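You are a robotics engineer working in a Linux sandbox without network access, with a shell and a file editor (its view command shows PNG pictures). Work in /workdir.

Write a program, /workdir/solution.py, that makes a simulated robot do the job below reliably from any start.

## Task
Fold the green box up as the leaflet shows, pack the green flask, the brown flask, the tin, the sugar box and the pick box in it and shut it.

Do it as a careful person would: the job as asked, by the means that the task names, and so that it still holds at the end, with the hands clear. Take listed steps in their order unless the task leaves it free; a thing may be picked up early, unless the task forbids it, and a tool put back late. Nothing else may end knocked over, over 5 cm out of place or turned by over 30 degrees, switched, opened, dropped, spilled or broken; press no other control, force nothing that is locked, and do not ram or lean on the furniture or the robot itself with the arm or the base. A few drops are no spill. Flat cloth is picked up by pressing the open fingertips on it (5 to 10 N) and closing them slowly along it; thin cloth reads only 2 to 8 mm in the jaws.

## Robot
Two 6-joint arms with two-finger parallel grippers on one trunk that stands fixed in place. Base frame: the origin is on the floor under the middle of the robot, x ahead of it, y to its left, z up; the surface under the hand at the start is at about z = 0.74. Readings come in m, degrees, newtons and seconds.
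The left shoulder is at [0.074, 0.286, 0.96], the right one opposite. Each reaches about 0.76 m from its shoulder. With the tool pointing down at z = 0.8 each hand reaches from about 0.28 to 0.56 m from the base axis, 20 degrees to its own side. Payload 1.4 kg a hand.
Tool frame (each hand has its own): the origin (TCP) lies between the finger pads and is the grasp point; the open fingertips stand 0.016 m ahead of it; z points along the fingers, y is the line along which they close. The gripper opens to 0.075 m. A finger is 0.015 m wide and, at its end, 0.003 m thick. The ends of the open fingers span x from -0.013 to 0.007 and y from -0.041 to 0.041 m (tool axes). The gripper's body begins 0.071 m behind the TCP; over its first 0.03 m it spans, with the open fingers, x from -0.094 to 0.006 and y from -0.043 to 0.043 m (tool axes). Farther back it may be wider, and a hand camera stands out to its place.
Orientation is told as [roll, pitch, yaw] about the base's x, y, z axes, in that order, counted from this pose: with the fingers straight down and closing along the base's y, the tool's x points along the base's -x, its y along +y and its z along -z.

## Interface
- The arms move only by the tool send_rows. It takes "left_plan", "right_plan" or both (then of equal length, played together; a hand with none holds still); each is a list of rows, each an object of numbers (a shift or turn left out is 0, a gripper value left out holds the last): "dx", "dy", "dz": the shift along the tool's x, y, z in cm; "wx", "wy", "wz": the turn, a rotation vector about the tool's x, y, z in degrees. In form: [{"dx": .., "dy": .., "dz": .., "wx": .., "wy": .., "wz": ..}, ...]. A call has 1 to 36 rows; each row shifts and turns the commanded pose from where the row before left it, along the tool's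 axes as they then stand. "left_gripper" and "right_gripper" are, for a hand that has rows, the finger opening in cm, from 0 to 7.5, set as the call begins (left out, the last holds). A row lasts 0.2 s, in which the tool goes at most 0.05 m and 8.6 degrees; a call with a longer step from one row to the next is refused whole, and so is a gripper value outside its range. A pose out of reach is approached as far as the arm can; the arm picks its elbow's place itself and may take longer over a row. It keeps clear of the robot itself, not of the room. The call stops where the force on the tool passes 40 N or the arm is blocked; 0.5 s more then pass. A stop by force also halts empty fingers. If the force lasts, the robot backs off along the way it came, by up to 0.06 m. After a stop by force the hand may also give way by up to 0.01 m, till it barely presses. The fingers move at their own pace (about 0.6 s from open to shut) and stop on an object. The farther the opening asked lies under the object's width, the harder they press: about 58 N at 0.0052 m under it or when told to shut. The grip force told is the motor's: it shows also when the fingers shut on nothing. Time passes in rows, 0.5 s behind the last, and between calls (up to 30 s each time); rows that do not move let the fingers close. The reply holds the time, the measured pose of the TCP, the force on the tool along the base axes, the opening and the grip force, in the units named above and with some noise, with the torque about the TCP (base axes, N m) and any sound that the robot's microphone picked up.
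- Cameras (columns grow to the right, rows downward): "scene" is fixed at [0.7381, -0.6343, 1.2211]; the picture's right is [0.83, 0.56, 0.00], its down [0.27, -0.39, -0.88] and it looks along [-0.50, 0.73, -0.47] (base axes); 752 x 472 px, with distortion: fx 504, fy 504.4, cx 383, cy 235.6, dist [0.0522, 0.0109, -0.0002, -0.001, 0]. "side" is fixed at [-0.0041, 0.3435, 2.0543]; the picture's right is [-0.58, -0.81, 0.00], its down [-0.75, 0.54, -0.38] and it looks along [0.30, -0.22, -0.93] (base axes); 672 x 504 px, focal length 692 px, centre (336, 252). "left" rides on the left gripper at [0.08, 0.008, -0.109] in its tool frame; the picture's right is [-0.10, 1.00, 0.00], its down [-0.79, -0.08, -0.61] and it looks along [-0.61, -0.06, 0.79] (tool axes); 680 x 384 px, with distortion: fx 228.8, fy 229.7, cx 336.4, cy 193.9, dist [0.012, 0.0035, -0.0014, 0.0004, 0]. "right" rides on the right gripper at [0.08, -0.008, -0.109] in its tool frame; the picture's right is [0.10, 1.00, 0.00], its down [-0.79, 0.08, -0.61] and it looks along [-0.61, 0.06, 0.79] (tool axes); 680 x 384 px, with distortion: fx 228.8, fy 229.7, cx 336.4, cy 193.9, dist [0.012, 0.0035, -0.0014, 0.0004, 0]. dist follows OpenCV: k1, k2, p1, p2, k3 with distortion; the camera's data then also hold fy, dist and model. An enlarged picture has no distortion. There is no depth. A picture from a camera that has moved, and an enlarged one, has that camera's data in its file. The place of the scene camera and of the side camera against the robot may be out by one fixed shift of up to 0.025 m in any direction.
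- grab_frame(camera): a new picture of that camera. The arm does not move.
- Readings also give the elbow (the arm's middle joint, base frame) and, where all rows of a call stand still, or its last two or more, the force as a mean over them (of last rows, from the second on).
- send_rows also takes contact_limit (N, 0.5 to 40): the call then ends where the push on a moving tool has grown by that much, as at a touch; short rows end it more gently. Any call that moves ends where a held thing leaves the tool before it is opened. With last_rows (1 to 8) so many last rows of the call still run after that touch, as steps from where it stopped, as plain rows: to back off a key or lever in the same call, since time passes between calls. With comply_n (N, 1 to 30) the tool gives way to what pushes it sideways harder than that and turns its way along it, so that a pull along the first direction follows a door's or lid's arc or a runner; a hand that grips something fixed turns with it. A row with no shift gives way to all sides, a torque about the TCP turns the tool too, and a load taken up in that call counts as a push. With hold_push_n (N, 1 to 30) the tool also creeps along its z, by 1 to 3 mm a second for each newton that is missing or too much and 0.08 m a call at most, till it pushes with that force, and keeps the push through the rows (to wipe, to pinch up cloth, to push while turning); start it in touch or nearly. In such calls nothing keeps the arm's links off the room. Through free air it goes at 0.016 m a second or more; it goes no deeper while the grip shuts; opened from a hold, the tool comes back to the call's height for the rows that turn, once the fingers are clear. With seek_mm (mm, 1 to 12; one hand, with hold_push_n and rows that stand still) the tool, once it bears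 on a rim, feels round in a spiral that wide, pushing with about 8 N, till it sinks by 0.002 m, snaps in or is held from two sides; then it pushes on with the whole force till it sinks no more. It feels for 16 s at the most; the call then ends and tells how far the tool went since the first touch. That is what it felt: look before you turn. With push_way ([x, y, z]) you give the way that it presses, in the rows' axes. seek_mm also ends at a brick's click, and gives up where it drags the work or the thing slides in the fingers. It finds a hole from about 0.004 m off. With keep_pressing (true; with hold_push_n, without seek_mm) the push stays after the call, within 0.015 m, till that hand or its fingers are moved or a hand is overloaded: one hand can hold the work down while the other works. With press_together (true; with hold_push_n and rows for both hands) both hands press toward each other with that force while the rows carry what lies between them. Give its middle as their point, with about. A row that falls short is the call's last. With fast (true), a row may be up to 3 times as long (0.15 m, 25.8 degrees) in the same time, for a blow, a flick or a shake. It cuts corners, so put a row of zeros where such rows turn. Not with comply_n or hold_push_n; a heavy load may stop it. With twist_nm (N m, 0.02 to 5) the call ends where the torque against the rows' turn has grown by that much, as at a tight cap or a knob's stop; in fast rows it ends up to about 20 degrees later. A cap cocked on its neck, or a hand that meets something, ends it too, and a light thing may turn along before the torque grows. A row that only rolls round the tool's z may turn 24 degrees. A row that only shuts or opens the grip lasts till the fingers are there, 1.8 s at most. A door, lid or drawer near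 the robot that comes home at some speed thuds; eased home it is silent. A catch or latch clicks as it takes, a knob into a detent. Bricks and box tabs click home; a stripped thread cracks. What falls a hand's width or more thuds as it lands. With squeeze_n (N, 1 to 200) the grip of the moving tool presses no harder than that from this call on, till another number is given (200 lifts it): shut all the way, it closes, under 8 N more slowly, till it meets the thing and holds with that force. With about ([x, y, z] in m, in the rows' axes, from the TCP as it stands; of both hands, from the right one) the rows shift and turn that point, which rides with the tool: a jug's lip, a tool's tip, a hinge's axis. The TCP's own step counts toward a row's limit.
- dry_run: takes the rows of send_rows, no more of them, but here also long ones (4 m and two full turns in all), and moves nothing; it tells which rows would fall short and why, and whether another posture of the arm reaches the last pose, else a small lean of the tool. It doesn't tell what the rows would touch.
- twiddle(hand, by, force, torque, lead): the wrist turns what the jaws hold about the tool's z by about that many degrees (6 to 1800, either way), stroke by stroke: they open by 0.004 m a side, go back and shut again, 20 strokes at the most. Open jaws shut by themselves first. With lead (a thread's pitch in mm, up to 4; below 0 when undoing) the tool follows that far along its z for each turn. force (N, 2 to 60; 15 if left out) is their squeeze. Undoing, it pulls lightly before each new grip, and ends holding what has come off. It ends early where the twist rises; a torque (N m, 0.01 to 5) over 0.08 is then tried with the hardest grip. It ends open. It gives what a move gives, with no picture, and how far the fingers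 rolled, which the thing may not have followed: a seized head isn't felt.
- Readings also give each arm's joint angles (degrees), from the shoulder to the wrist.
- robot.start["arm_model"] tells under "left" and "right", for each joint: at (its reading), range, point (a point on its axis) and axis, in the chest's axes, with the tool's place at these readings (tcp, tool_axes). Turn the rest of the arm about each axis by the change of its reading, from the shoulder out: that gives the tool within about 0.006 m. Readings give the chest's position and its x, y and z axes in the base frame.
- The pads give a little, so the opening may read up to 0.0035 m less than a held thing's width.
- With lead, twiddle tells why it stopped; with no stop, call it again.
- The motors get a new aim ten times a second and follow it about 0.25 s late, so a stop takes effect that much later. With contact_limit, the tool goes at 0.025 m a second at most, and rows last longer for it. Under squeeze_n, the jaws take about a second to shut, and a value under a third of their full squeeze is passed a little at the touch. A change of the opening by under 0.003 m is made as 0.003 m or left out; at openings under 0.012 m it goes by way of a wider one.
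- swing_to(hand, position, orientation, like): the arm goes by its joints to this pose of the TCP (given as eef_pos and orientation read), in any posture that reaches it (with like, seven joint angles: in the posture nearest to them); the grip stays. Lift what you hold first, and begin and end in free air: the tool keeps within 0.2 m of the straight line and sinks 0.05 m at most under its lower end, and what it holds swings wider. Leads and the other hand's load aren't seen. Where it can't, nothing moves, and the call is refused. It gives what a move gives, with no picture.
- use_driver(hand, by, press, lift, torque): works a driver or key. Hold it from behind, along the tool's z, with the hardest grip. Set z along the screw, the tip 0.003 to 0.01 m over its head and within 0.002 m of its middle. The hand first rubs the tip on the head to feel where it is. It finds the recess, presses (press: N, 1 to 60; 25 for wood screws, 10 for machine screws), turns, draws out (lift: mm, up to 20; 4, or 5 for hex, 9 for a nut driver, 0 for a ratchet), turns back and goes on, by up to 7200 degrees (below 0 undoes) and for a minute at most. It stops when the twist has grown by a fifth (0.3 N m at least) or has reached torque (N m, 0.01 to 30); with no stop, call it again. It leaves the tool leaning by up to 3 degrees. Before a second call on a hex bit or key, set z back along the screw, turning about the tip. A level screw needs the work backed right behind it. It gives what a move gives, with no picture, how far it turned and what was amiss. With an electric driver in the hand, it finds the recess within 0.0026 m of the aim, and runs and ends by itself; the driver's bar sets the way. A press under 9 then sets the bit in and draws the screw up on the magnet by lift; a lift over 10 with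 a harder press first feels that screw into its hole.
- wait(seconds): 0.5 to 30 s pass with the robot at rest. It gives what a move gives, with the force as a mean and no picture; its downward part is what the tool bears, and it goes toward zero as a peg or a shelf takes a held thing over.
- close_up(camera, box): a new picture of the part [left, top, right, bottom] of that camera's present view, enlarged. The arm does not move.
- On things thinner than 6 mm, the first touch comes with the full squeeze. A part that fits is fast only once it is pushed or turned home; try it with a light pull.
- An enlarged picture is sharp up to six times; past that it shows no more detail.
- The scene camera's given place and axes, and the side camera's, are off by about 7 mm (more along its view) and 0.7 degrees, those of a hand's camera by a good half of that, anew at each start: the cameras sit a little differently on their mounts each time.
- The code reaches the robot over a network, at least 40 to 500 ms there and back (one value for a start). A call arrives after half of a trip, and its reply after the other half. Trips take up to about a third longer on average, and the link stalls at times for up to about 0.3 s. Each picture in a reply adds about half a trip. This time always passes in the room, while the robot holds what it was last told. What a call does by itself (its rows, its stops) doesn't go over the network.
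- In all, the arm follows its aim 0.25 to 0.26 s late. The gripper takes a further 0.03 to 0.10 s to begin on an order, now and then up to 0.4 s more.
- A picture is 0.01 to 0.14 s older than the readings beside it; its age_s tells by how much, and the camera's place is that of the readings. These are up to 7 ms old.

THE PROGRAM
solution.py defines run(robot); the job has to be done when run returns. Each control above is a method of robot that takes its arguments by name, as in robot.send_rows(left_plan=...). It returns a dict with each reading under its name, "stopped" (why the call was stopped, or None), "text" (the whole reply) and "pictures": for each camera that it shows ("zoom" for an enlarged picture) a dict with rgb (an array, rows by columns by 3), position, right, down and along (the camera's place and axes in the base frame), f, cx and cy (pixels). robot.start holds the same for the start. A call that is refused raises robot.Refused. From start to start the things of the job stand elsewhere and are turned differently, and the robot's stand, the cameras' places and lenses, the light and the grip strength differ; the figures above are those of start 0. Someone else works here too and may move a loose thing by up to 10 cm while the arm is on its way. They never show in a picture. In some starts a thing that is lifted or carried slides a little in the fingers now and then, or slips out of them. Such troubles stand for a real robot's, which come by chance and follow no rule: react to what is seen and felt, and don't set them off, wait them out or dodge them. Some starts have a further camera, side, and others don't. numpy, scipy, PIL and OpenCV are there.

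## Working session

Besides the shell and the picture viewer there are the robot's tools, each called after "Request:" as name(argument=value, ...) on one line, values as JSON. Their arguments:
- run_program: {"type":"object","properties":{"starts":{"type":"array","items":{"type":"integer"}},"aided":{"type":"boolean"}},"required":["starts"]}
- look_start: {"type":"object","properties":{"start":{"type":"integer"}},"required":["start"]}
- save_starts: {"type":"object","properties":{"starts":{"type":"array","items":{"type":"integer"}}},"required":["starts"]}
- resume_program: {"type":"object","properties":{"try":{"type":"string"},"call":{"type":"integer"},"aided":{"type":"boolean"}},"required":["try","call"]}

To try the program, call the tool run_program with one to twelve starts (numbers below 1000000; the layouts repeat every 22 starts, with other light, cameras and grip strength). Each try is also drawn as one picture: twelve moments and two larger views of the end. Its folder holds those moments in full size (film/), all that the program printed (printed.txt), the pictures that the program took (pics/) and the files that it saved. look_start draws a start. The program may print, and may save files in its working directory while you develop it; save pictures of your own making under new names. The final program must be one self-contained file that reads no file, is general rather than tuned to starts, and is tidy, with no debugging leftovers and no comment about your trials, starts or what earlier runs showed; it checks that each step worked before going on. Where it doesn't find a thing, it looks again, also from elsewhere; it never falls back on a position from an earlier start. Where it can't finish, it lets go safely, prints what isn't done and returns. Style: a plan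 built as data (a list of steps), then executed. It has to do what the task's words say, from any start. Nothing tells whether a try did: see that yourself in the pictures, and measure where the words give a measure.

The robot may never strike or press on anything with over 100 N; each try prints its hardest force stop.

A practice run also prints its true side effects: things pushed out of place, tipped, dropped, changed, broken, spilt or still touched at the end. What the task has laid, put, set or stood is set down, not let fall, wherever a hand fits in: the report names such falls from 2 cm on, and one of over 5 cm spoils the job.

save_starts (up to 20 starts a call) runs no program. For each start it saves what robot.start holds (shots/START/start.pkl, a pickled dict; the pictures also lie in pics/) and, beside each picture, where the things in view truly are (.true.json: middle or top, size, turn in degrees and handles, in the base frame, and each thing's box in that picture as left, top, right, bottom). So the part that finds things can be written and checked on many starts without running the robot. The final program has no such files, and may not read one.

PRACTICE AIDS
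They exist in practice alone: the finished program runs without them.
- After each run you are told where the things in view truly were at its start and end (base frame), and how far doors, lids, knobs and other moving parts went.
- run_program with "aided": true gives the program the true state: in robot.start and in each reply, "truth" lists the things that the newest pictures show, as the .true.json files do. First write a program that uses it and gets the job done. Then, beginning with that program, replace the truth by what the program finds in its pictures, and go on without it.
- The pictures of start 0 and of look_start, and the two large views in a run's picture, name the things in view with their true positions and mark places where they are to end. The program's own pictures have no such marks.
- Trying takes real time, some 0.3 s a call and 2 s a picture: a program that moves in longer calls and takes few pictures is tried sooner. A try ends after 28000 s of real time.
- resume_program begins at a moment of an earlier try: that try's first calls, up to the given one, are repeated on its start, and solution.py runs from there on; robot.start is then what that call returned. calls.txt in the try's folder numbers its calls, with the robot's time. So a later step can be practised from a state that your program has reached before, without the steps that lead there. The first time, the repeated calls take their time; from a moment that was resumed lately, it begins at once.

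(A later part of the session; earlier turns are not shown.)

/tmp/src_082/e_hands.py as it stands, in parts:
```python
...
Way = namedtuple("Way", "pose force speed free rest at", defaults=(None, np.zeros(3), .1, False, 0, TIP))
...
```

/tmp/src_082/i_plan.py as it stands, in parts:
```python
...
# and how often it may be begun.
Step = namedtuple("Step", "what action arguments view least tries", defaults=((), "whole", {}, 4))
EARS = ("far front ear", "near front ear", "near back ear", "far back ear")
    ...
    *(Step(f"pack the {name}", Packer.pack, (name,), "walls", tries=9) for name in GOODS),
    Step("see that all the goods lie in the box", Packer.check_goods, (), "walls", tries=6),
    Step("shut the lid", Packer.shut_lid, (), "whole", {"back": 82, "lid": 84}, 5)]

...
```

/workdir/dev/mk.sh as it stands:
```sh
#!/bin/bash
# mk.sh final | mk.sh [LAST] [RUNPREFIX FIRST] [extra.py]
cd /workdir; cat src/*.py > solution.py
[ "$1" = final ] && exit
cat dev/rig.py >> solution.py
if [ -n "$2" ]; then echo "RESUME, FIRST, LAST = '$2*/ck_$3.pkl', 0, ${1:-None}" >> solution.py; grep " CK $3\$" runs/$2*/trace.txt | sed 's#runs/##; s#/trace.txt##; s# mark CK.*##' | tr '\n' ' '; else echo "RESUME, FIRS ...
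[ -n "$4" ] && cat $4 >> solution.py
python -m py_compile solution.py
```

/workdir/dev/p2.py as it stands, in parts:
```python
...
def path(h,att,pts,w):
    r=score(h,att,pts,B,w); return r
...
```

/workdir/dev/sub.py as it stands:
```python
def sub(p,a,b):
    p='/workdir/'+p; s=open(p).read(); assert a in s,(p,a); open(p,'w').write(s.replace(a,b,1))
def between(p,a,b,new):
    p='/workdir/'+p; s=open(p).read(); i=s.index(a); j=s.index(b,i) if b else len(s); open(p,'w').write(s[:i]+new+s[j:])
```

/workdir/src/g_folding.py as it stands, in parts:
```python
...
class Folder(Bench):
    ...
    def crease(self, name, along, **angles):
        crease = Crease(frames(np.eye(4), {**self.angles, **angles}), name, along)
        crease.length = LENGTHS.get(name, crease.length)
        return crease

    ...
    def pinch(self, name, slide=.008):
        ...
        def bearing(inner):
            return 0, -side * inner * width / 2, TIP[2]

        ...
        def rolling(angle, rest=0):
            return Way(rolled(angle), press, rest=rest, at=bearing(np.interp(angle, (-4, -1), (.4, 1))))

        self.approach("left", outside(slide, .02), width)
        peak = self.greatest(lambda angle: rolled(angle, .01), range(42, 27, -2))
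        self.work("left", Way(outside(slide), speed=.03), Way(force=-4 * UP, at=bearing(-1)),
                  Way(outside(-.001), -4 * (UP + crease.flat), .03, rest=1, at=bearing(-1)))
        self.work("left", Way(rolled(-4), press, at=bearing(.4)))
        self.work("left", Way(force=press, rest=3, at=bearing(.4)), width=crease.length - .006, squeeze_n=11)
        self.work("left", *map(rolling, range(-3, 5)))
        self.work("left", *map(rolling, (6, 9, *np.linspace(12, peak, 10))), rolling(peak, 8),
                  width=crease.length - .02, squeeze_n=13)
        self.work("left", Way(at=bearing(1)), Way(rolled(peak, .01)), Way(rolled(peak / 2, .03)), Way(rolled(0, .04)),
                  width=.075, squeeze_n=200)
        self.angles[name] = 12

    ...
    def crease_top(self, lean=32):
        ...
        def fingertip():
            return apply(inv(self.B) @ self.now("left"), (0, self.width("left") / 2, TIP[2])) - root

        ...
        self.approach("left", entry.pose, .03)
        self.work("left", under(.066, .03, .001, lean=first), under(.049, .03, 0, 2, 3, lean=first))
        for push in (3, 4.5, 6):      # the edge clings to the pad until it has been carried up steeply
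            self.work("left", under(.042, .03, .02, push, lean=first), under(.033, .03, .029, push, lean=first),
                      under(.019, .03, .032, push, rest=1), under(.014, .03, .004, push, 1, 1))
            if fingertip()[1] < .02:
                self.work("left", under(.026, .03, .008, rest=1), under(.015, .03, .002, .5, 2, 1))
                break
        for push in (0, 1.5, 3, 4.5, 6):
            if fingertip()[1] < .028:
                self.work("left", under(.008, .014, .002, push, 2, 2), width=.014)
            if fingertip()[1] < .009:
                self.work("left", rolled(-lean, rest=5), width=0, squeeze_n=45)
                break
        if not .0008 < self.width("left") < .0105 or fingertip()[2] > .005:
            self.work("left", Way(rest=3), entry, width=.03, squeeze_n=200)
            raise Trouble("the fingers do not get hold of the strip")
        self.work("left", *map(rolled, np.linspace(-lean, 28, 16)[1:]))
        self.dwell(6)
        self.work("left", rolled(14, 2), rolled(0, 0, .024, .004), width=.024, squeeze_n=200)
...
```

Request:
resume_program(try="082_start18", call=191, aided=true)

```text
start 18: the program ran to its end; ended at 610 s after 41 calls; force stops 0; side effects: kit box lid is still touched; picture: runs/097_start18/film.png
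truly, at the start (base frame, m): green box middle [0.457, 0.21, 0.741], turned 172.0 degrees; green flask middle [0.523, -0.322, 0.758], turned 101.0 degrees; green box inside top [0.457, 0.209, 0.743], turned 172.0 degrees; brown flask middle [0.598, -0.307, 0.758], turned 101.0 degrees; tin middle [0.399, -0.392, 0.757], turned 101.0 degrees; sugar box middle [0.381, -0.304, 0.758], turned 101.0 degrees; pick box middle [0.456, -0.335, 0.757], turned 101.0 degrees; green box right lid wing middle [0.306, 0.014, 0.741], turned to 0.0 degrees (shut 90.0, open 0.0); green box right back ear middle [0.31, 0.122, 0.741], turned to 0.0 degrees (shut 90.0, open 0.0); green box lid middle [0.428, 0.001, 0.741], turned to 0.0 degrees (shut 90.0, open 0.0); green box lid flap middle [0.415, -0.097, 0.741], turned to 0.0 degrees (shut 90.0, open 0.0); green box back wall middle [0.442, 0.103, 0.741], turned to -0.0 degrees (shut 90.0, open 0.0); green box right side middle [0.325, 0.228, 0.741], turned to 0.0 degrees (shut 90.0, open 0.0); green box left lid wing middle [0.549, -0.019, 0.741], turned to 0.0 degrees (shut 90.0, open 0.0); green box left back ear middle [0.574, 0.086, 0.741], turned to 0.0 degrees (shut 90.0, open 0.0); green box right front ear middle [0.34, 0.335, 0.741], turned to -0.0 degrees (shut 90.0, open 0.0)
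truly, at the end (base frame, m): green box middle [0.426, 0.338, 0.742], turned 180.0 degrees; green flask middle [0.523, -0.322, 0.758], turned 101.0 degrees; green box inside top [0.426, 0.336, 0.743], turned 180.0 degrees; brown flask middle [0.598, -0.307, 0.758], turned 101.0 degrees; tin middle [0.399, -0.392, 0.757], turned 101.0 degrees; sugar box middle [0.381, -0.304, 0.758], turned 101.0 degrees; pick box middle [0.456, -0.335, 0.757], turned 101.0 degrees; green box lid middle [0.425, 0.127, 0.741], turned to 0.0 degrees (shut 90.0, open 0.0); green box lid flap middle [0.425, 0.028, 0.742], turned to 0.1 degrees (shut 90.0, open 0.0); green box right lid wing middle [0.303, 0.124, 0.742], turned to 0.1 degrees (shut 90.0, open 0.0); green box back wall middle [0.425, 0.23, 0.742], turned to -0.0 degrees (shut 90.0, open 0.0); green box left lid wing middle [0.548, 0.123, 0.742], turned to 0.1 degrees (shut 90.0, open 0.0); green box right back ear middle [0.345, 0.258, 0.771], turned to 86.4 degrees (shut 90.0, open 0.0); green box left back ear middle [0.505, 0.257, 0.77], turned to 84.9 degrees (shut 90.0, open 0.0); green box right side middle [0.316, 0.339, 0.768], turned to 83.7 degrees (shut 90.0, open 0.0); green box right front ear middle [0.346, 0.419, 0.771], turned to 84.9 degrees (shut 90.0, open 0.0)
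truly, parts that move: green box right lid wing turns from 90 (shut) to 0 (open) degrees: 0 at the start, 0 to 0.1 on the way, 0.1 at the end; green box right back ear turns from 90 (shut) to 0 (open) degrees: 0 at the start, 0 to 86.7 on the way, 86.4 at the end; green box lid turns from 90 (shut) to 0 (open) degrees: 0 at the start, 0 to 0.6 on the way, 0 at the end; green box lid flap turns from 90 (shut) to 0 (open) degrees: 0 at the start, 0 to 0.1 on the way, 0.1 at the end; green box back wall turns from 90 (shut) to 0 (open) degrees: -0 at the start, -0.2 to 3.4 on the way, -0 at the end; green box right side turns from 90 (shut) to 0 (open) degrees: 0 at the start, 0 to 83.7 on the way, 83.7 at the end; green box left lid wing turns from 90 (shut) to 0 (open) degrees: 0 at the start, 0 to 0.1 on the way, 0.1 at the end; green box left back ear turns from 90 (shut) to 0 (open) degrees: 0 at the start, 0 to 84.9 on the way, 84.9 at the end
from 082_start18/ck_8.pkl 0.0006
Trying to crease the top of the front wall: the fingers do not get hold of the strip
top=55 calls 232 sim 610 real 105
```

Request:
resume_program(try="082_start21", call=184, aided=true)

```text
start 21: the program ran to its end; ended at 596 s after 16 calls; force stops 0; side effects: kit box lid is still touched; picture: runs/098_start21/film.png
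truly, at the start (base frame, m): green box middle [0.446, 0.202, 0.741], turned 180.0 degrees; green flask middle [0.516, -0.304, 0.758], turned 109.0 degrees; green box inside top [0.446, 0.2, 0.743], turned 180.0 degrees; brown flask middle [0.588, -0.279, 0.758], turned 109.0 degrees; tin middle [0.402, -0.39, 0.757], turned 109.0 degrees; sugar box middle [0.373, -0.305, 0.758], turned 109.0 degrees; pick box middle [0.451, -0.326, 0.757], turned 109.0 degrees; green box right back ear middle [0.312, 0.095, 0.741], turned to 0.0 degrees (shut 90.0, open 0.0); green box right lid wing middle [0.322, -0.012, 0.741], turned to 0.0 degrees (shut 90.0, open 0.0); green box right side middle [0.312, 0.203, 0.741], turned to 0.0 degrees (shut 90.0, open 0.0); green box back wall middle [0.445, 0.094, 0.741], turned to -0.0 degrees (shut 90.0, open 0.0); green box lid middle [0.445, -0.009, 0.741], turned to 0.0 degrees (shut 90.0, open 0.0); kit goods board middle [0.487, -0.313, 0.744], turned 109.0 degrees; green box lid flap middle [0.444, -0.108, 0.741], turned to 0.0 degrees (shut 90.0, open 0.0); green box right front ear middle [0.313, 0.31, 0.741], turned to -0.0 degrees (shut 90.0, open 0.0); green box front wall middle [0.446, 0.31, 0.741], turned to -0.0 degrees (shut 90.0, open 0.0)
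truly, at the end (base frame, m): green box middle [0.429, 0.344, 0.742], turned -179.0 degrees; green flask middle [0.516, -0.304, 0.758], turned 109.0 degrees; green box inside top [0.429, 0.343, 0.743], turned -179.0 degrees; brown flask middle [0.588, -0.279, 0.758], turned 109.0 degrees; tin middle [0.402, -0.39, 0.757], turned 109.0 degrees; sugar box middle [0.373, -0.305, 0.758], turned 109.0 degrees; pick box middle [0.451, -0.326, 0.757], turned 109.0 degrees; green box lid middle [0.433, 0.133, 0.741], turned to 0.0 degrees (shut 90.0, open 0.0); green box lid flap middle [0.435, 0.035, 0.741], turned to 0.1 degrees (shut 90.0, open 0.0); green box right lid wing middle [0.311, 0.127, 0.742], turned to 0.1 degrees (shut 90.0, open 0.0); green box left lid wing middle [0.555, 0.132, 0.742], turned to 0.1 degrees (shut 90.0, open 0.0); green box back wall middle [0.431, 0.236, 0.741], turned to -0.0 degrees (shut 90.0, open 0.0); green box right back ear middle [0.351, 0.263, 0.77], turned to 85.9 degrees (shut 90.0, open 0.0); green box left back ear middle [0.509, 0.264, 0.77], turned to 83.2 degrees (shut 90.0, open 0.0); green box right side middle [0.32, 0.342, 0.768], turned to 85.3 degrees (shut 90.0, open 0.0); green box right front ear middle [0.348, 0.424, 0.77], turned to 84.9 degrees (shut 90.0, open 0.0)
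truly, parts that move: green box right back ear turns from 90 (shut) to 0 (open) degrees: 0 at the start, 0 to 86.1 on the way, 85.9 at the end; green box right lid wing turns from 90 (shut) to 0 (open) degrees: 0 at the start, 0 to 0.1 on the way, 0.1 at the end; green box right side turns from 90 (shut) to 0 (open) degrees: 0 at the start, 0 to 85.3 on the way, 85.3 at the end; green box back wall turns from 90 (shut) to 0 (open) degrees: -0 at the start, -0 to -0 on the way, -0 at the end; green box lid turns from 90 (shut) to 0 (open) degrees: 0 at the start, 0 to 0.1 on the way, 0 at the end; green box lid flap turns from 90 (shut) to 0 (open) degrees: 0 at the start, 0 to 0.1 on the way, 0.1 at the end; green box right front ear turns from 90 (shut) to 0 (open) degrees: -0 at the start, -0 to 85 on the way, 84.9 at the end; green box front wall turns from 90 (shut) to 0 (open) degrees: -0 at the start, -0 to 7.3 on the way, 0.6 at the end
from 082_start21/ck_8.pkl 0.0012
top=57 calls 200 sim 595 real 55
```

```bash
cd /workdir && for r in $(ls -d runs/* | tail -2); do echo "=== $r"; awk '/STEP 9 /{exit} 1' $r/trace.txt | cut -c1-120 | grep -v "park\|anchor\|settle\|approach" | head -16; done
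```

```text
=== runs/097_start18
191 run STEP 8 crease the top of the front wall
196 crease_top L -21 187 4 e 4 3 4 F -0 -3 -4 w30/1 box -3 1 -1   
197 crease_top L -22 146 4 e 3 -3 0 F -1 -3 -3 w30/1 box -3 1 -1 t2 front=6 top=8 inner=24  
198 crease_top L -21 157 4 e 4 7 2 F -1 -2 -4 w30/1 box -3 1 -1 t3 front=4 top=6 inner=20  
199 crease_top L -21 148 3 e 4 5 1 F -1 -1 -4 w14/2 box -3 1 -1 front=6 top=12 inner=29  
200 crease_top L -21 148 3 e 4 5 1 F -1 -3 -4 w14/1 box -3 1 -1   
201 crease_top L -21 147 3 e 4 4 1 F -1 -4 -4 w14/2 box -3 1 -1   
202 crease_top L -20 145 4 e 5 2 2 F -1 -5 -4 w14/2 box -3 1 -1   
203 crease_top L -20 144 4 e 5 1 2 F -1 -7 -4 w14/0 box -3 1 -1   
204 crease_top L -23 201 20 e 2 0 0 F -0 -1 -3 w30/0 box -3 1 -1 front=1 top=3 inner=16  
205 back_off L -21 190 78 e 4 2 2 F 0 -0 -1 w50/0 box -3 1 -1   
208 back_off R -31 -253 52 e -5 6 0 F 1 -1 0 w20/0 box -3 -0 -1   
211 survey L -69 -32 210 e 1 -2 -0 F -0 0 -0 w0/46 box -3 -0 -1   
212 survey LOOK n279 s0.94 c0.98 k2 top:18~3.2/3 B 425 343 -0 box 1 -0 -0  
213 brace R -25 -257 12 e -5 3 -1 F 0 -1 3 w0/46 box 1 -0 -0   
214 brace R -27 -258 -1 e -7 2 -2 F 1 -1 -20 w0/46 box 1 -0 -0   
=== runs/098_start21
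184 run STEP 8 crease the top of the front wall
188 crease_top L -22 186 4 e 3 2 4 F -0 -1 -0 w30/0 box 0 1 -0   
189 crease_top L -23 141 5 e 2 -8 1 F -0 -1 1 w30/1 box 0 0 -0 t4 front=7 top=21 inner=9  
190 crease_top L -22 153 5 e 3 3 3 F -0 -1 -3 w30/0 box 0 1 -0 t3 front=5 top=19  
191 crease_top L -23 145 3 e 2 2 1 F -1 -0 -2 w14/2 box 0 1 -0 front=7 top=28 inner=13  
192 crease_top L -23 144 3 e 2 1 1 F -0 -1 -1 w14/2 box 0 1 -0   
193 crease_top L -23 144 3 e 2 1 1 F -0 -2 -1 w14/2 box 0 1 -0   
194 crease_top L -22 138 3 e 3 1 1 F -0 -0 -9 w2/52 box 0 1 -0 front=1 top=52 inner=6  
195 crease_top L -22 136 8 e 3 -1 6 F 0 1 -10 w3/50 box 0 1 -0 front=5 top=96 inner=18  
196 crease_top L -22 136 6 e 3 -1 5 F 0 1 -10 w3/51 box 0 1 -0 front=3 top=100  
197 crease_top L -23 139 7 e 2 2 2 F -0 -0 -1 w24/0 box 1 0 -0 front=0 top=60 inner=7  
198 crease_top L -21 154 79 e 4 -1 2 F -1 0 -0 w24/0 box 1 0 -0 top=57  
199 survey L -69 -33 212 e 1 -3 2 F -0 0 -1 w0/39 box 1 0 -0   
200 survey LOOK n251 s0.91 c0.94 k2 top:56~2.9/57 B 423 342 1 box 1 -0 0  
200 mark CK 9
```

```bash
cd /workdir && python - <<'EOF'
import sys; sys.path.insert(0,'dev')
from sub import *
sub('src/g_folding.py','for push in (0, 1.5, 3, 4.5, 6):','for push in (1, 3, 5, 7, 9):')
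sub('src/g_folding.py','if fingertip()[1] < .009:','if fingertip()[1] < .0095 + .0003 * push:')
EOF
dev/mk.sh 9 082 8 >/dev/null; for s in 13 16; do echo == $s; grep -n "stopped.*force" runs/082_start$s/trace.txt | cut -c1-60; done; grep -B7 -A3 "stopped.*force" runs/082_start13/trace.txt | cut -c1-130;  grep -B6 -A2 "stopped.*force" runs/082_start16/trace.txt | cut -c1-130
```

```text
== 13
84:79 drag L 35 -0 5 e -70 9 -27 F - w75/0 box 27 -6 -1   st
== 16
93:88 drag L -0 -1 3 e -0 -1 2 F - w75/0 box -0 -4 -0   stop
136:131 sweep L -165 -19 4 e -64 1 -37 F - w75/0 box -0 -0 -
72 run STEP 2 fold the near side up
73 park R -88 -614 201 e 27 24 -8 F -0 0 -1 w0/39 box -0 0 0   
74 park R -114 -639 209 e 1 -1 0 F -0 0 -0 w0/39 box -0 0 0   
75 approach L -3 2 22 e -3 2 1 F 0 -0 1 w75/0 box -0 0 0   
76 approach LOOK n50 s0.96 c0.99 k1 B 393 350 5 box -2 -5 -0  
77 approach L 1 1 22 e 1 1 1 F -0 -0 1 w75/0 box -2 -5 -0   
78 drag L -0 1 2 e -0 1 1 F 1 -0 -20 w75/0 box -2 -5 -0   
79 drag L 35 -0 5 e -70 9 -27 F - w75/0 box 27 -6 -1   stopped in row 8 (left hand): the force on the tool passed its limit at 40 
80 back_off L 26 -0 53 e -9 -0 -2 F 0 -0 4 w75/0 box 27 -6 -1   
81 park L -90 128 200 e -7 0 2 F 1 -0 0 w75/0 box 27 -6 -1   
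82 anchor L -89 128 200 e -6 0 2 F 1 -0 0 w75/0 box 27 -6 -1   
82 run STEP 2 fold the near side up
83 park R -107 -614 200 e 25 24 -9 F -0 0 0 w0/38 box -1 -3 -0   
84 park R -132 -638 210 e -0 -1 2 F 0 0 -1 w0/38 box -1 -3 -0   
85 approach L -2 -1 22 e -2 -1 1 F 0 0 -2 w75/0 box -1 -3 -0   
86 approach LOOK n47 s0.96 c1.00 k1 B 397 348 6 box -0 -4 -0  
87 approach L 1 -0 21 e 1 -0 -0 F -0 0 -2 w75/0 box -0 -4 -0   
88 drag L -0 -1 3 e -0 -1 2 F - w75/0 box -0 -4 -0   stopped in row 6 (left hand): the force on the tool passed its limit at 40 N 
89 back_off L 2 -1 55 e 2 -0 2 F -0 0 -0 w75/0 box -0 -4 -0   
90 park L -83 133 201 e 1 1 2 F -0 -0 -2 w75/0 box -0 -4 -0   
--
125 survey L -124 -19 82 e 4 1 0 F -0 -0 -1 w75/0 box -0 0 -1   
126 survey L 0 30 211 e 0 0 1 F 0 -0 -0 w0/41 box -0 0 -1   
127 survey LOOK n132 s0.95 c0.98 k2 near:16~4.9/16 B 497 351 -1 box -2 -2 -1  
128 approach L -132 -21 16 e -2 -1 -0 F 0 0 0 w75/0 box -2 -2 -1   
129 approach LOOK n52 s0.95 c0.99 k1 B 496 349 -0 box -0 -0 -1  
130 approach L -131 -20 16 e -1 -0 -1 F 0 0 1 w75/0 box -0 -0 -1   
131 sweep L -165 -19 4 e -64 1 -37 F - w75/0 box -0 -0 -1   stopped in row 4 (left hand): the force on the tool passed its limit a
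132 back_off L -128 -20 56 e -1 -0 2 F 0 -0 -0 w75/0 box -0 -0 -1   
133 park L -196 119 201 e 1 0 2 F -0 0 -2 w75/0 box -0 -0 -1   
```

Request:
resume_program(try="082_start18", call=191, aided=true)

```text
start 18: the program ran to its end; ended at 555 s after 16 calls; force stops 0; side effects: kit box lid is still touched; picture: runs/099_start18/film.png
truly, at the start (base frame, m): green box middle [0.457, 0.21, 0.741], turned 172.0 degrees; green flask middle [0.523, -0.322, 0.758], turned 101.0 degrees; green box inside top [0.457, 0.209, 0.743], turned 172.0 degrees; brown flask middle [0.598, -0.307, 0.758], turned 101.0 degrees; tin middle [0.399, -0.392, 0.757], turned 101.0 degrees; sugar box middle [0.381, -0.304, 0.758], turned 101.0 degrees; pick box middle [0.456, -0.335, 0.757], turned 101.0 degrees; green box right lid wing middle [0.306, 0.014, 0.741], turned to 0.0 degrees (shut 90.0, open 0.0); green box right back ear middle [0.31, 0.122, 0.741], turned to 0.0 degrees (shut 90.0, open 0.0); green box lid middle [0.428, 0.001, 0.741], turned to 0.0 degrees (shut 90.0, open 0.0); green box lid flap middle [0.415, -0.097, 0.741], turned to 0.0 degrees (shut 90.0, open 0.0); green box back wall middle [0.442, 0.103, 0.741], turned to -0.0 degrees (shut 90.0, open 0.0); green box right side middle [0.325, 0.228, 0.741], turned to 0.0 degrees (shut 90.0, open 0.0); green box left lid wing middle [0.549, -0.019, 0.741], turned to 0.0 degrees (shut 90.0, open 0.0); green box left back ear middle [0.574, 0.086, 0.741], turned to 0.0 degrees (shut 90.0, open 0.0); green box right front ear middle [0.34, 0.335, 0.741], turned to -0.0 degrees (shut 90.0, open 0.0)
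truly, at the end (base frame, m): green box middle [0.426, 0.34, 0.742], turned 180.0 degrees; green flask middle [0.523, -0.322, 0.758], turned 101.0 degrees; green box inside top [0.426, 0.339, 0.743], turned 180.0 degrees; brown flask middle [0.598, -0.307, 0.758], turned 101.0 degrees; tin middle [0.399, -0.392, 0.757], turned 101.0 degrees; sugar box middle [0.381, -0.304, 0.758], turned 101.0 degrees; pick box middle [0.456, -0.335, 0.757], turned 101.0 degrees; green box lid flap middle [0.425, 0.03, 0.741], turned to 0.1 degrees (shut 90.0, open 0.0); green box lid middle [0.425, 0.129, 0.741], turned to 0.0 degrees (shut 90.0, open 0.0); green box right lid wing middle [0.303, 0.126, 0.742], turned to 0.1 degrees (shut 90.0, open 0.0); green box left lid wing middle [0.548, 0.125, 0.742], turned to 0.1 degrees (shut 90.0, open 0.0); green box back wall middle [0.425, 0.232, 0.742], turned to -0.0 degrees (shut 90.0, open 0.0); green box right back ear middle [0.345, 0.26, 0.771], turned to 86.5 degrees (shut 90.0, open 0.0); green box right side middle [0.316, 0.34, 0.768], turned to 83.7 degrees (shut 90.0, open 0.0); green box left back ear middle [0.505, 0.259, 0.77], turned to 84.9 degrees (shut 90.0, open 0.0); green box right front ear middle [0.345, 0.421, 0.771], turned to 85.0 degrees (shut 90.0, open 0.0)
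truly, parts that move: green box right lid wing turns from 90 (shut) to 0 (open) degrees: 0 at the start, 0 to 0.1 on the way, 0.1 at the end; green box right back ear turns from 90 (shut) to 0 (open) degrees: 0 at the start, 0 to 86.7 on the way, 86.5 at the end; green box lid turns from 90 (shut) to 0 (open) degrees: 0 at the start, 0 to 0.6 on the way, 0 at the end; green box lid flap turns from 90 (shut) to 0 (open) degrees: 0 at the start, 0 to 0.1 on the way, 0.1 at the end; green box back wall turns from 90 (shut) to 0 (open) degrees: -0 at the start, -0.2 to -0 on the way, -0 at the end; green box right side turns from 90 (shut) to 0 (open) degrees: 0 at the start, 0 to 83.7 on the way, 83.7 at the end; green box left lid wing turns from 90 (shut) to 0 (open) degrees: 0 at the start, 0 to 0.1 on the way, 0.1 at the end; green box left back ear turns from 90 (shut) to 0 (open) degrees: 0 at the start, 0 to 84.9 on the way, 84.9 at the end
from 082_start18/ck_8.pkl 0.0006
top=58 calls 207 sim 555 real 52
```

```bash
cd /workdir && for r in $(ls -d runs/* | tail -1); do echo "=== $r"; awk '/STEP 9 /{exit} 1' $r/trace.txt | cut -c1-120 | grep -v "park\|anchor\|settle\|approach" | head -16; done;  grep -B7 -A2 "stopped.*force" runs/082_start20/trace.txt | cut -c1-150; grep -B4 -A2 "stopped.*force" runs/082_start9/trace.txt | cut -c1-150;  grep -B5 -A1 "stopped.*force" runs/080_start6/trace.txt | cut -c1-150
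```

```text
=== runs/099_start18
191 run STEP 8 crease the top of the front wall
196 crease_top L -21 187 4 e 4 3 4 F -1 -3 -4 w30/1 box -2 1 -0   
197 crease_top L -23 146 4 e 2 -3 -0 F -1 -3 -3 w30/1 box -2 1 -0 t2 front=7 top=9 inner=25  
198 crease_top L -21 156 4 e 4 6 2 F -1 -2 -6 w30/1 box -2 1 -0 t3 front=4 top=6 inner=20  
199 crease_top L -21 146 3 e 4 3 1 F -1 -2 -5 w12/2 box -2 1 -0 front=6 top=12 inner=31  
200 crease_top L -21 145 3 e 4 2 1 F -1 -4 -5 w12/1 box -2 1 -0   
201 crease_top L -21 139 3 e 4 2 2 F -1 -1 -11 w3/59 box -2 1 -0 front=0 top=36 inner=25  
202 crease_top L -22 134 4 e 3 -3 3 F 0 0 -8 w3/59 box -2 1 -0 top=100 inner=19  
203 crease_top L -22 134 4 e 3 -3 2 F 0 0 -8 w3/59 box -2 1 -0 top=102 inner=17  
204 crease_top L -24 137 5 e 1 0 -0 F -0 -0 -2 w24/0 box -1 1 -0 top=58  
205 crease_top L -20 156 78 e 5 1 2 F -1 -0 -3 w24/0 box -1 1 -0   
206 survey L -71 -31 212 e -1 -1 2 F -0 0 -0 w0/45 box -1 1 -0   
207 survey LOOK n243 s0.93 c0.97 k2 top:63~2.8/58 B 426 344 -0 box 0 -1 0  
207 mark CK 9
318 approach L -129 -233 19 e 0 2 -3 F -1 0 2 w54/0 box 1 -2 -1   
319 settle L -129 -234 21 e 0 1 -0 F -0 0 1 w54/0 box 1 -2 -1   
320 pinch L -150 -225 2 e -5 3 3 F 5 -2 -9 w54/2 box 1 -2 -1   
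321 pinch L -115 -233 2 e -6 -9 1 F 7 1 -19 w54/2 box 1 -2 -1   
322 pinch L -114 -233 2 e -5 -9 2 F 7 1 -19 w46/12 box 1 -2 -1   
323 pinch L -97 -236 2 e -4 -8 1 F 6 1 -19 w46/10 box 1 -2 -1 NW=8  
324 pinch L -96 -236 -1 e -3 -8 -2 F 7 2 -16 w43/10 box 2 -2 -1 NW=42  
325 pinch L -117 -230 29 e 2 -9 -12 F - w74/0 box 12 -6 -1 NW=19  stopped in row 2 (left hand): the force on the tool passed its limit at 57 N (the re
326 back_off L -113 -230 71 e 4 -1 -8 F 0 1 4 w74/0 box 13 -6 -1   
327 park L -197 112 199 e -6 -3 0 F -1 -1 0 w74/0 box 13 -6 -1   
232 roll_front L -18 78 44 e -3 -5 -2 F 1 -5 -1 w75/0 box -1 -2 -1   
233 roll_front L -18 78 44 e -3 -5 -2 F 1 -5 -1 w62/1 box -0 -3 -1   
234 roll_front L -18 78 45 e -3 -5 -1 F 1 -4 1 w50/1 box -0 -3 -1   
235 roll_front L -18 78 42 e -3 -5 -4 F 1 -5 -1 w38/1 box -0 -3 -1 NFE=100  
236 roll_front L -16 44 4 e -1 -1 2 F - w39/1 box -0 -3 -1 near=90 NFE=92 top=98 inner=47  stopped in row 13 (left hand): the force on the tool passed
237 back_off L -14 64 55 e 1 1 0 F -0 -0 -0 w59/1 box -0 -3 -1 t9 lid=5 near=86 NFE=87 front=65 top=76 inner=23 FFE=87  
238 park L -121 118 200 e -1 -0 1 F 0 -0 -0 w59/0 box -1 -2 -1 lid=0  
--
257 roll_front L -13 64 5 e 2 3 3 F - w22/0 box 0 -3 -1 top=73 inner=99  stopped in row 1 (left hand): the held thing left the tool; the commanded pos
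258 roll_front L -13 64 4 e 2 3 2 F -0 -0 -3 w22/0 box 0 -3 -1   
259 lock_front L -14 79 5 e 1 1 2 F -0 -0 -3 w9/23 box 0 -2 -1 top=71 inner=109  
260 lock_front L -13 79 5 e 2 -4 1 F 0 1 -9 w11/29 box 0 -3 -1 top=75 inner=105  
261 lock_front L -13 87 7 e 2 9 -68 F - w30/0 box 0 -3 -1 top=82 inner=97 click, click stopped in row 2 (left hand): the force on the tool passed its 
262 back_off L -11 86 58 e 2 -1 1 F 1 1 2 w50/0 box -1 -1 -1 top=84 inner=95  
263 park L -121 125 198 e -1 4 -1 F 1 1 0 w50/0 box -1 -1 -1   
324 pinch L -153 -226 2 e -8 2 3 F 5 -1 -8 w54/2 box 2 -4 -1   
325 pinch L -117 -234 2 e -9 -10 2 F 8 2 -20 w54/0 box 2 -4 -1   
326 pinch L -114 -235 2 e -5 -11 2 F 7 2 -19 w43/9 box 2 -4 -1   
327 pinch L -98 -239 3 e -5 -11 1 F 7 2 -19 w43/9 box 2 -4 -1 NW=8  
328 pinch L -95 -238 -0 e -2 -10 -2 F 6 3 -16 w42/13 box 2 -4 -1 NW=44  
329 pinch L -123 -229 30 e -5 -8 -12 F - w67/0 box 4 -5 -1 NW=20  stopped in row 2 (left hand): the force on the tool passed its limit at 56 N (the re
330 back_off L -120 -230 73 e 4 -1 -6 F 0 1 4 w74/0 box 5 -5 -1   
```

```bash
cd /workdir && python - <<'EOF'
import sys; sys.path.insert(0,'dev')
from sub import *
sub('src/g_folding.py','''rolling(peak, 8),
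                  width=crease.length - .02, squeeze_n=13)''','''rolling(peak, 8),
                  Way(force=press / 3, at=bearing(1)), width=crease.length - .02, squeeze_n=13)''')
sub('src/i_plan.py','defaults=((), "whole", {}, 4))','defaults=((), "whole", {}, 6))')
sub('src/i_plan.py','''Packer.check_goods, (), "walls", tries=6),''','''Packer.check_goods, (), "walls"),''')
sub('src/i_plan.py','''{"back": 82, "lid": 84}, 5)]''','''{"back": 82, "lid": 84})]''')
EOF
rm -rf /tmp/src_100; cp -r src /tmp/src_100; dev/mk.sh ""; export OMP_NUM_THREADS=1; timeout 550 python dev/mock.py 5 10 2>&1 | tail -5
```

```text
5 calls 425 | rows | 4205 | (np.float64(0.247), 'left', ['lift_edge', 'pinch']) | (1, 'right', 'J4', 'station', 'park') | cpu 23
10 calls 420 | rows | 4105 | (np.float64(0.238), 'left', ['lift_edge', 'pinch']) | (3, 'left', 'J6', 'pinch', 'approach') | cpu 24
```

Request:
run_program(starts=[33,37,40,41,43,35,22,23,24,26,28,30], aided=true)

```text
start 33: the program ran to its end; ended at 1633 s after 636 calls; force stops 0; side effects: none; picture: runs/100_start33/film.png
truly, at the start (base frame, m): green box middle [0.406, 0.259, 0.741], turned -178.0 degrees; green flask middle [0.309, -0.268, 0.758], turned 1.0 degrees; green box inside top [0.406, 0.257, 0.743], turned -178.0 degrees; brown flask middle [0.31, -0.344, 0.758], turned 1.0 degrees; tin middle [0.263, -0.133, 0.757], turned 1.0 degrees; sugar box middle [0.353, -0.132, 0.758], turned 1.0 degrees; pick box middle [0.309, -0.199, 0.757], turned 1.0 degrees; green box right lid wing middle [0.29, 0.041, 0.741], turned to 0.0 degrees (shut 90.0, open 0.0); green box right back ear middle [0.276, 0.148, 0.741], turned to 0.0 degrees (shut 90.0, open 0.0); green box lid middle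 [0.412, 0.048, 0.741], turned to 0.0 degrees (shut 90.0, open 0.0); green box back wall middle [0.409, 0.151, 0.741], turned to -0.0 degrees (shut 90.0, open 0.0); green box lid flap middle [0.415, -0.051, 0.741], turned to 0.0 degrees (shut 90.0, open 0.0); kit goods board middle [0.31, -0.237, 0.744], turned 1.0 degrees; green box right side middle [0.273, 0.255, 0.741], turned to 0.0 degrees (shut 90.0, open 0.0); green box left lid wing middle [0.535, 0.048, 0.741], turned to 0.0 degrees (shut 90.0, open 0.0); green box left back ear middle [0.542, 0.156, 0.741], turned to 0.0 degrees (shut 90.0, open 0.0)
truly, at the end (base frame, m): green box middle [0.424, 0.275, 0.741], turned 179.0 degrees; green flask middle [0.49, 0.282, 0.753], turned -91.0 degrees; green box inside top [0.424, 0.274, 0.743], turned 179.0 degrees; brown flask middle [0.441, 0.279, 0.753], turned -92.0 degrees; tin middle [0.398, 0.246, 0.752], turned -89.0 degrees; sugar box middle [0.39, 0.311, 0.753], turned -90.0 degrees; pick box middle [0.351, 0.275, 0.752], turned -90.0 degrees; green box right front ear middle [0.348, 0.355, 0.768], turned to 89.6 degrees (shut 90.0, open 0.0); green box wall top middle [0.425, 0.354, 0.794], turned to 94.2 degrees (shut 90.0, open 0.0); kit goods board middle [0.31, -0.237, 0.744], turned 1.0 degrees; green box front wall middle [0.425, 0.357, 0.768], turned to 89.5 degrees (shut 90.0, open 0.0); green box inner wall middle [0.425, 0.35, 0.768], turned to 85.0 degrees (shut 90.0, open 0.0); green box lid flap middle [0.425, 0.346, 0.766], turned to 85.4 degrees (shut 90.0, open 0.0); green box right side middle [0.317, 0.277, 0.768], turned to 89.7 degrees (shut 90.0, open 0.0); green box right lid wing middle [0.321, 0.272, 0.771], turned to 88.1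 degrees (shut 90.0, open 0.0); green box lid middle [0.424, 0.269, 0.791], turned to 94.4 degrees (shut 90.0, open 0.0)
truly, parts that move: green box right lid wing turns from 90 (shut) to 0 (open) degrees: 0 at the start, 0 to 145.5 on the way, 88.1 at the end; green box right back ear turns from 90 (shut) to 0 (open) degrees: 0 at the start, -20.4 to 162.6 on the way, 89.5 at the end; green box lid turns from 90 (shut) to 0 (open) degrees: 0 at the start, -0.7 to 94.4 on the way, 94.4 at the end; green box back wall turns from 90 (shut) to 0 (open) degrees: -0 at the start, -1.1 to 90.6 on the way, 88 at the end; green box lid flap turns from 90 (shut) to 0 (open) degrees: 0 at the start, -0.1 to 122.7 on the way, 85.4 at the end; green box right side turns from 90 (shut) to 0 (open) degrees: 0 at the start, 0 to 144.5 on the way, 89.7 at the end; green box left lid wing turns from 90 (shut) to 0 (open) degrees: 0 at the start, -0.1 to 145.1 on the way, 88.1 at the end; green box left back ear turns from 90 (shut) to 0 (open) degrees: 0 at the start, -14.1 to 162.2 on the way, 94.9 at the end
Trying to pack the sugar box: stopped in row 13 (left hand): the held thing left the tool; the commanded pose is now the measured one
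far=83 near=85 top=9 FFE=85 NFE=87 NBE=86 FBE=84 top=58 top=74 front=90 NBE=97 FBE=96 FW=86 NW=86 flap=72 back=28 back=42 lid=7 back=88 lid=94 calls 636 sim 1633 real 1760

start 37: the program ran to its end; ended at 1583 s after 660 calls; force stops 0; side effects: none; picture: runs/100_start37/film.png
truly, at the start (base frame, m): green box middle [0.43, 0.241, 0.741], turned -180.0 degrees; green flask middle [0.496, -0.245, 0.758], turned 82.0 degrees; green box inside top [0.43, 0.239, 0.743], turned -180.0 degrees; brown flask middle [0.572, -0.256, 0.758], turned 82.0 degrees; tin middle [0.355, -0.269, 0.757], turned 82.0 degrees; sugar box middle [0.369, -0.179, 0.758], turned 82.0 degrees; pick box middle [0.428, -0.234, 0.757], turned 82.0 degrees; green box right back ear middle [0.298, 0.133, 0.741], turned to 0.0 degrees (shut 90.0, open 0.0); green box right lid wing middle [0.309, 0.026, 0.741], turned to 0.0 degrees (shut 90.0, open 0.0); green box back wall middle [0.431, 0.132, 0.741], turned to -0.0 degrees (shut 90.0, open 0.0); green box right side middle [0.297, 0.24, 0.741], turned to 0.0 degrees (shut 90.0, open 0.0); green box lid middle [0.431, 0.029, 0.741], turned to 0.0 degrees (shut 90.0, open 0.0); green box lid flap middle [0.431, -0.069, 0.741], turned to 0.0 degrees (shut 90.0, open 0.0); green box right front ear middle [0.297, 0.348, 0.741], turned to -0.0 degrees (shut 90.0, open 0.0); green box left back ear middle [0.564, 0.133, 0.741], turned to 0.0 degrees (shut 90.0, open 0.0); green box left lid wing middle [0.553, 0.026, 0.741], turned to 0.0 degrees (shut 90.0, open 0.0)
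truly, at the end (base frame, m): green box middle [0.433, 0.27, 0.741], turned -179.0 degrees; green flask middle [0.5, 0.276, 0.753], turned -90.0 degrees; green box inside top [0.433, 0.268, 0.743], turned -179.0 degrees; brown flask middle [0.454, 0.273, 0.753], turned -93.0 degrees; tin middle [0.405, 0.241, 0.752], turned -8.0 degrees; sugar box middle [0.404, 0.301, 0.753], turned -88.0 degrees; pick box middle [0.36, 0.271, 0.752], turned -89.0 degrees; green box wall top middle [0.433, 0.349, 0.794], turned to 94.1 degrees (shut 90.0, open 0.0); green box front wall middle [0.432, 0.352, 0.768], turned to 89.5 degrees (shut 90.0, open 0.0); green box lid flap middle [0.433, 0.34, 0.774], turned to 87.8 degrees (shut 90.0, open 0.0); green box inner wall middle [0.433, 0.345, 0.768], turned to 85.1 degrees (shut 90.0, open 0.0); kit goods board middle [0.466, -0.239, 0.744], turned 82.0 degrees; green box right lid wing middle [0.332, 0.266, 0.775], turned to 92.0 degrees (shut 90.0, open 0.0); green box right side middle [0.327, 0.269, 0.768], turned to 89.7 degrees (shut 90.0, open 0.0); green box lid middle [0.433, 0.263, 0.795], turned to 91.9 degrees (shut 90.0, open 0.0); green box left front ear middle [0.51, 0.349, 0.768], turned to 89.6 degrees (shut 90.0, open 0.0)
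truly, parts that move: green box right back ear turns from 90 (shut) to 0 (open) degrees: 0 at the start, -25.4 to 160.4 on the way, 89.8 at the end; green box right lid wing turns from 90 (shut) to 0 (open) degrees: 0 at the start, 0 to 154.9 on the way, 92 at the end; green box back wall turns from 90 (shut) to 0 (open) degrees: -0 at the start, -1.1 to 90.6 on the way, 87.6 at the end; green box right side turns from 90 (shut) to 0 (open) degrees: 0 at the start, 0 to 146.3 on the way, 89.7 at the end; green box lid turns from 90 (shut) to 0 (open) degrees: 0 at the start, -0.7 to 93.2 on the way, 91.9 at the end; green box lid flap turns from 90 (shut) to 0 (open) degrees: 0 at the start, 0 to 131.5 on the way, 87.8 at the end; green box right front ear turns from 90 (shut) to 0 (open) degrees: -0 at the start, -25.1 to 147 on the way, 89.6 at the end; green box left back ear turns from 90 (shut) to 0 (open) degrees: 0 at the start, -22 to 161.4 on the way, 94.4 at the end
Trying to pack the green flask: stopped in row 7 (left hand): the held thing left the tool; the commanded pose is now the measured one
far=85 near=86 top=6 FFE=84 NFE=86 NBE=85 FBE=85 top=63 top=72 front=90 NBE=96 FBE=96 FW=92 NW=92 flap=78 back=27 back=43 lid=8 back=88 lid=92 calls 660 sim 1583 real 1701

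start 40: the program ran to its end; ended at 1555 s after 655 calls; force stops 0; side effects: none; picture: runs/100_start40/film.png
truly, at the start (base frame, m): green box middle [0.457, 0.21, 0.741], turned 172.0 degrees; green flask middle [0.523, -0.322, 0.758], turned 101.0 degrees; green box inside top [0.457, 0.209, 0.743], turned 172.0 degrees; brown flask middle [0.598, -0.307, 0.758], turned 101.0 degrees; tin middle [0.399, -0.392, 0.757], turned 101.0 degrees; sugar box middle [0.381, -0.304, 0.758], turned 101.0 degrees; pick box middle [0.456, -0.335, 0.757], turned 101.0 degrees; green box right lid wing middle [0.306, 0.014, 0.741], turned to 0.0 degrees (shut 90.0, open 0.0); green box right back ear middle [0.31, 0.122, 0.741], turned to 0.0 degrees (shut 90.0, open 0.0); kit goods board middle [0.493, -0.327, 0.744], turned 101.0 degrees; green box lid middle [0.428, 0.001, 0.741], turned to 0.0 degrees (shut 90.0, open 0.0); green box lid flap middle [0.415, -0.097, 0.741], turned to 0.0 degrees (shut 90.0, open 0.0); green box back wall middle [0.442, 0.103, 0.741], turned to -0.0 degrees (shut 90.0, open 0.0); green box right side middle [0.325, 0.228, 0.741], turned to 0.0 degrees (shut 90.0, open 0.0); green box left lid wing middle [0.549, -0.019, 0.741], turned to 0.0 degrees (shut 90.0, open 0.0); green box left back ear middle [0.574, 0.086, 0.741], turned to 0.0 degrees (shut 90.0, open 0.0)
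truly, at the end (base frame, m): green box middle [0.412, 0.284, 0.741], turned -179.0 degrees; green flask middle [0.479, 0.281, 0.753], turned 90.0 degrees; green box inside top [0.412, 0.282, 0.743], turned -179.0 degrees; brown flask middle [0.429, 0.287, 0.753], turned -88.0 degrees; tin middle [0.382, 0.254, 0.752], turned 13.0 degrees; sugar box middle [0.381, 0.315, 0.753], turned 94.0 degrees; pick box middle [0.336, 0.281, 0.752], turned 92.0 degrees; green box right front ear middle [0.333, 0.361, 0.768], turned to 89.6 degrees (shut 90.0, open 0.0); green box wall top middle [0.41, 0.363, 0.794], turned to 93.1 degrees (shut 90.0, open 0.0); green box front wall middle [0.41, 0.366, 0.768], turned to 89.5 degrees (shut 90.0, open 0.0); green box lid flap middle [0.41, 0.354, 0.774], turned to 87.9 degrees (shut 90.0, open 0.0); green box inner wall middle [0.41, 0.359, 0.768], turned to 86.1 degrees (shut 90.0, open 0.0); green box right lid wing middle [0.31, 0.279, 0.775], turned to 90.0 degrees (shut 90.0, open 0.0); green box right side middle [0.305, 0.282, 0.768], turned to 89.7 degrees (shut 90.0, open 0.0); kit goods board middle [0.493, -0.327, 0.744], turned 101.0 degrees; green box lid middle [0.412, 0.277, 0.795], turned to 91.7 degrees (shut 90.0, open 0.0)
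truly, parts that move: green box right lid wing turns from 90 (shut) to 0 (open) degrees: 0 at the start, 0 to 152.6 on the way, 90 at the end; green box right back ear turns from 90 (shut) to 0 (open) degrees: 0 at the start, -16 to 165.3 on the way, 90.1 at the end; green box lid turns from 90 (shut) to 0 (open) degrees: 0 at the start, -1.5 to 92 on the way, 91.7 at the end; green box lid flap turns from 90 (shut) to 0 (open) degrees: 0 at the start, -0.1 to 133.6 on the way, 87.9 at the end; green box back wall turns from 90 (shut) to 0 (open) degrees: -0 at the start, -0.2 to 90.6 on the way, 87.6 at the end; green box right side turns from 90 (shut) to 0 (open) degrees: 0 at the start, 0 to 143.4 on the way, 89.7 at the end; green box left lid wing turns from 90 (shut) to 0 (open) degrees: 0 at the start, -0.1 to 145.9 on the way, 87.9 at the end; green box left back ear turns from 90 (shut) to 0 (open) degrees: 0 at the start, -19 to 161.6 on the way, 94.1 at the end
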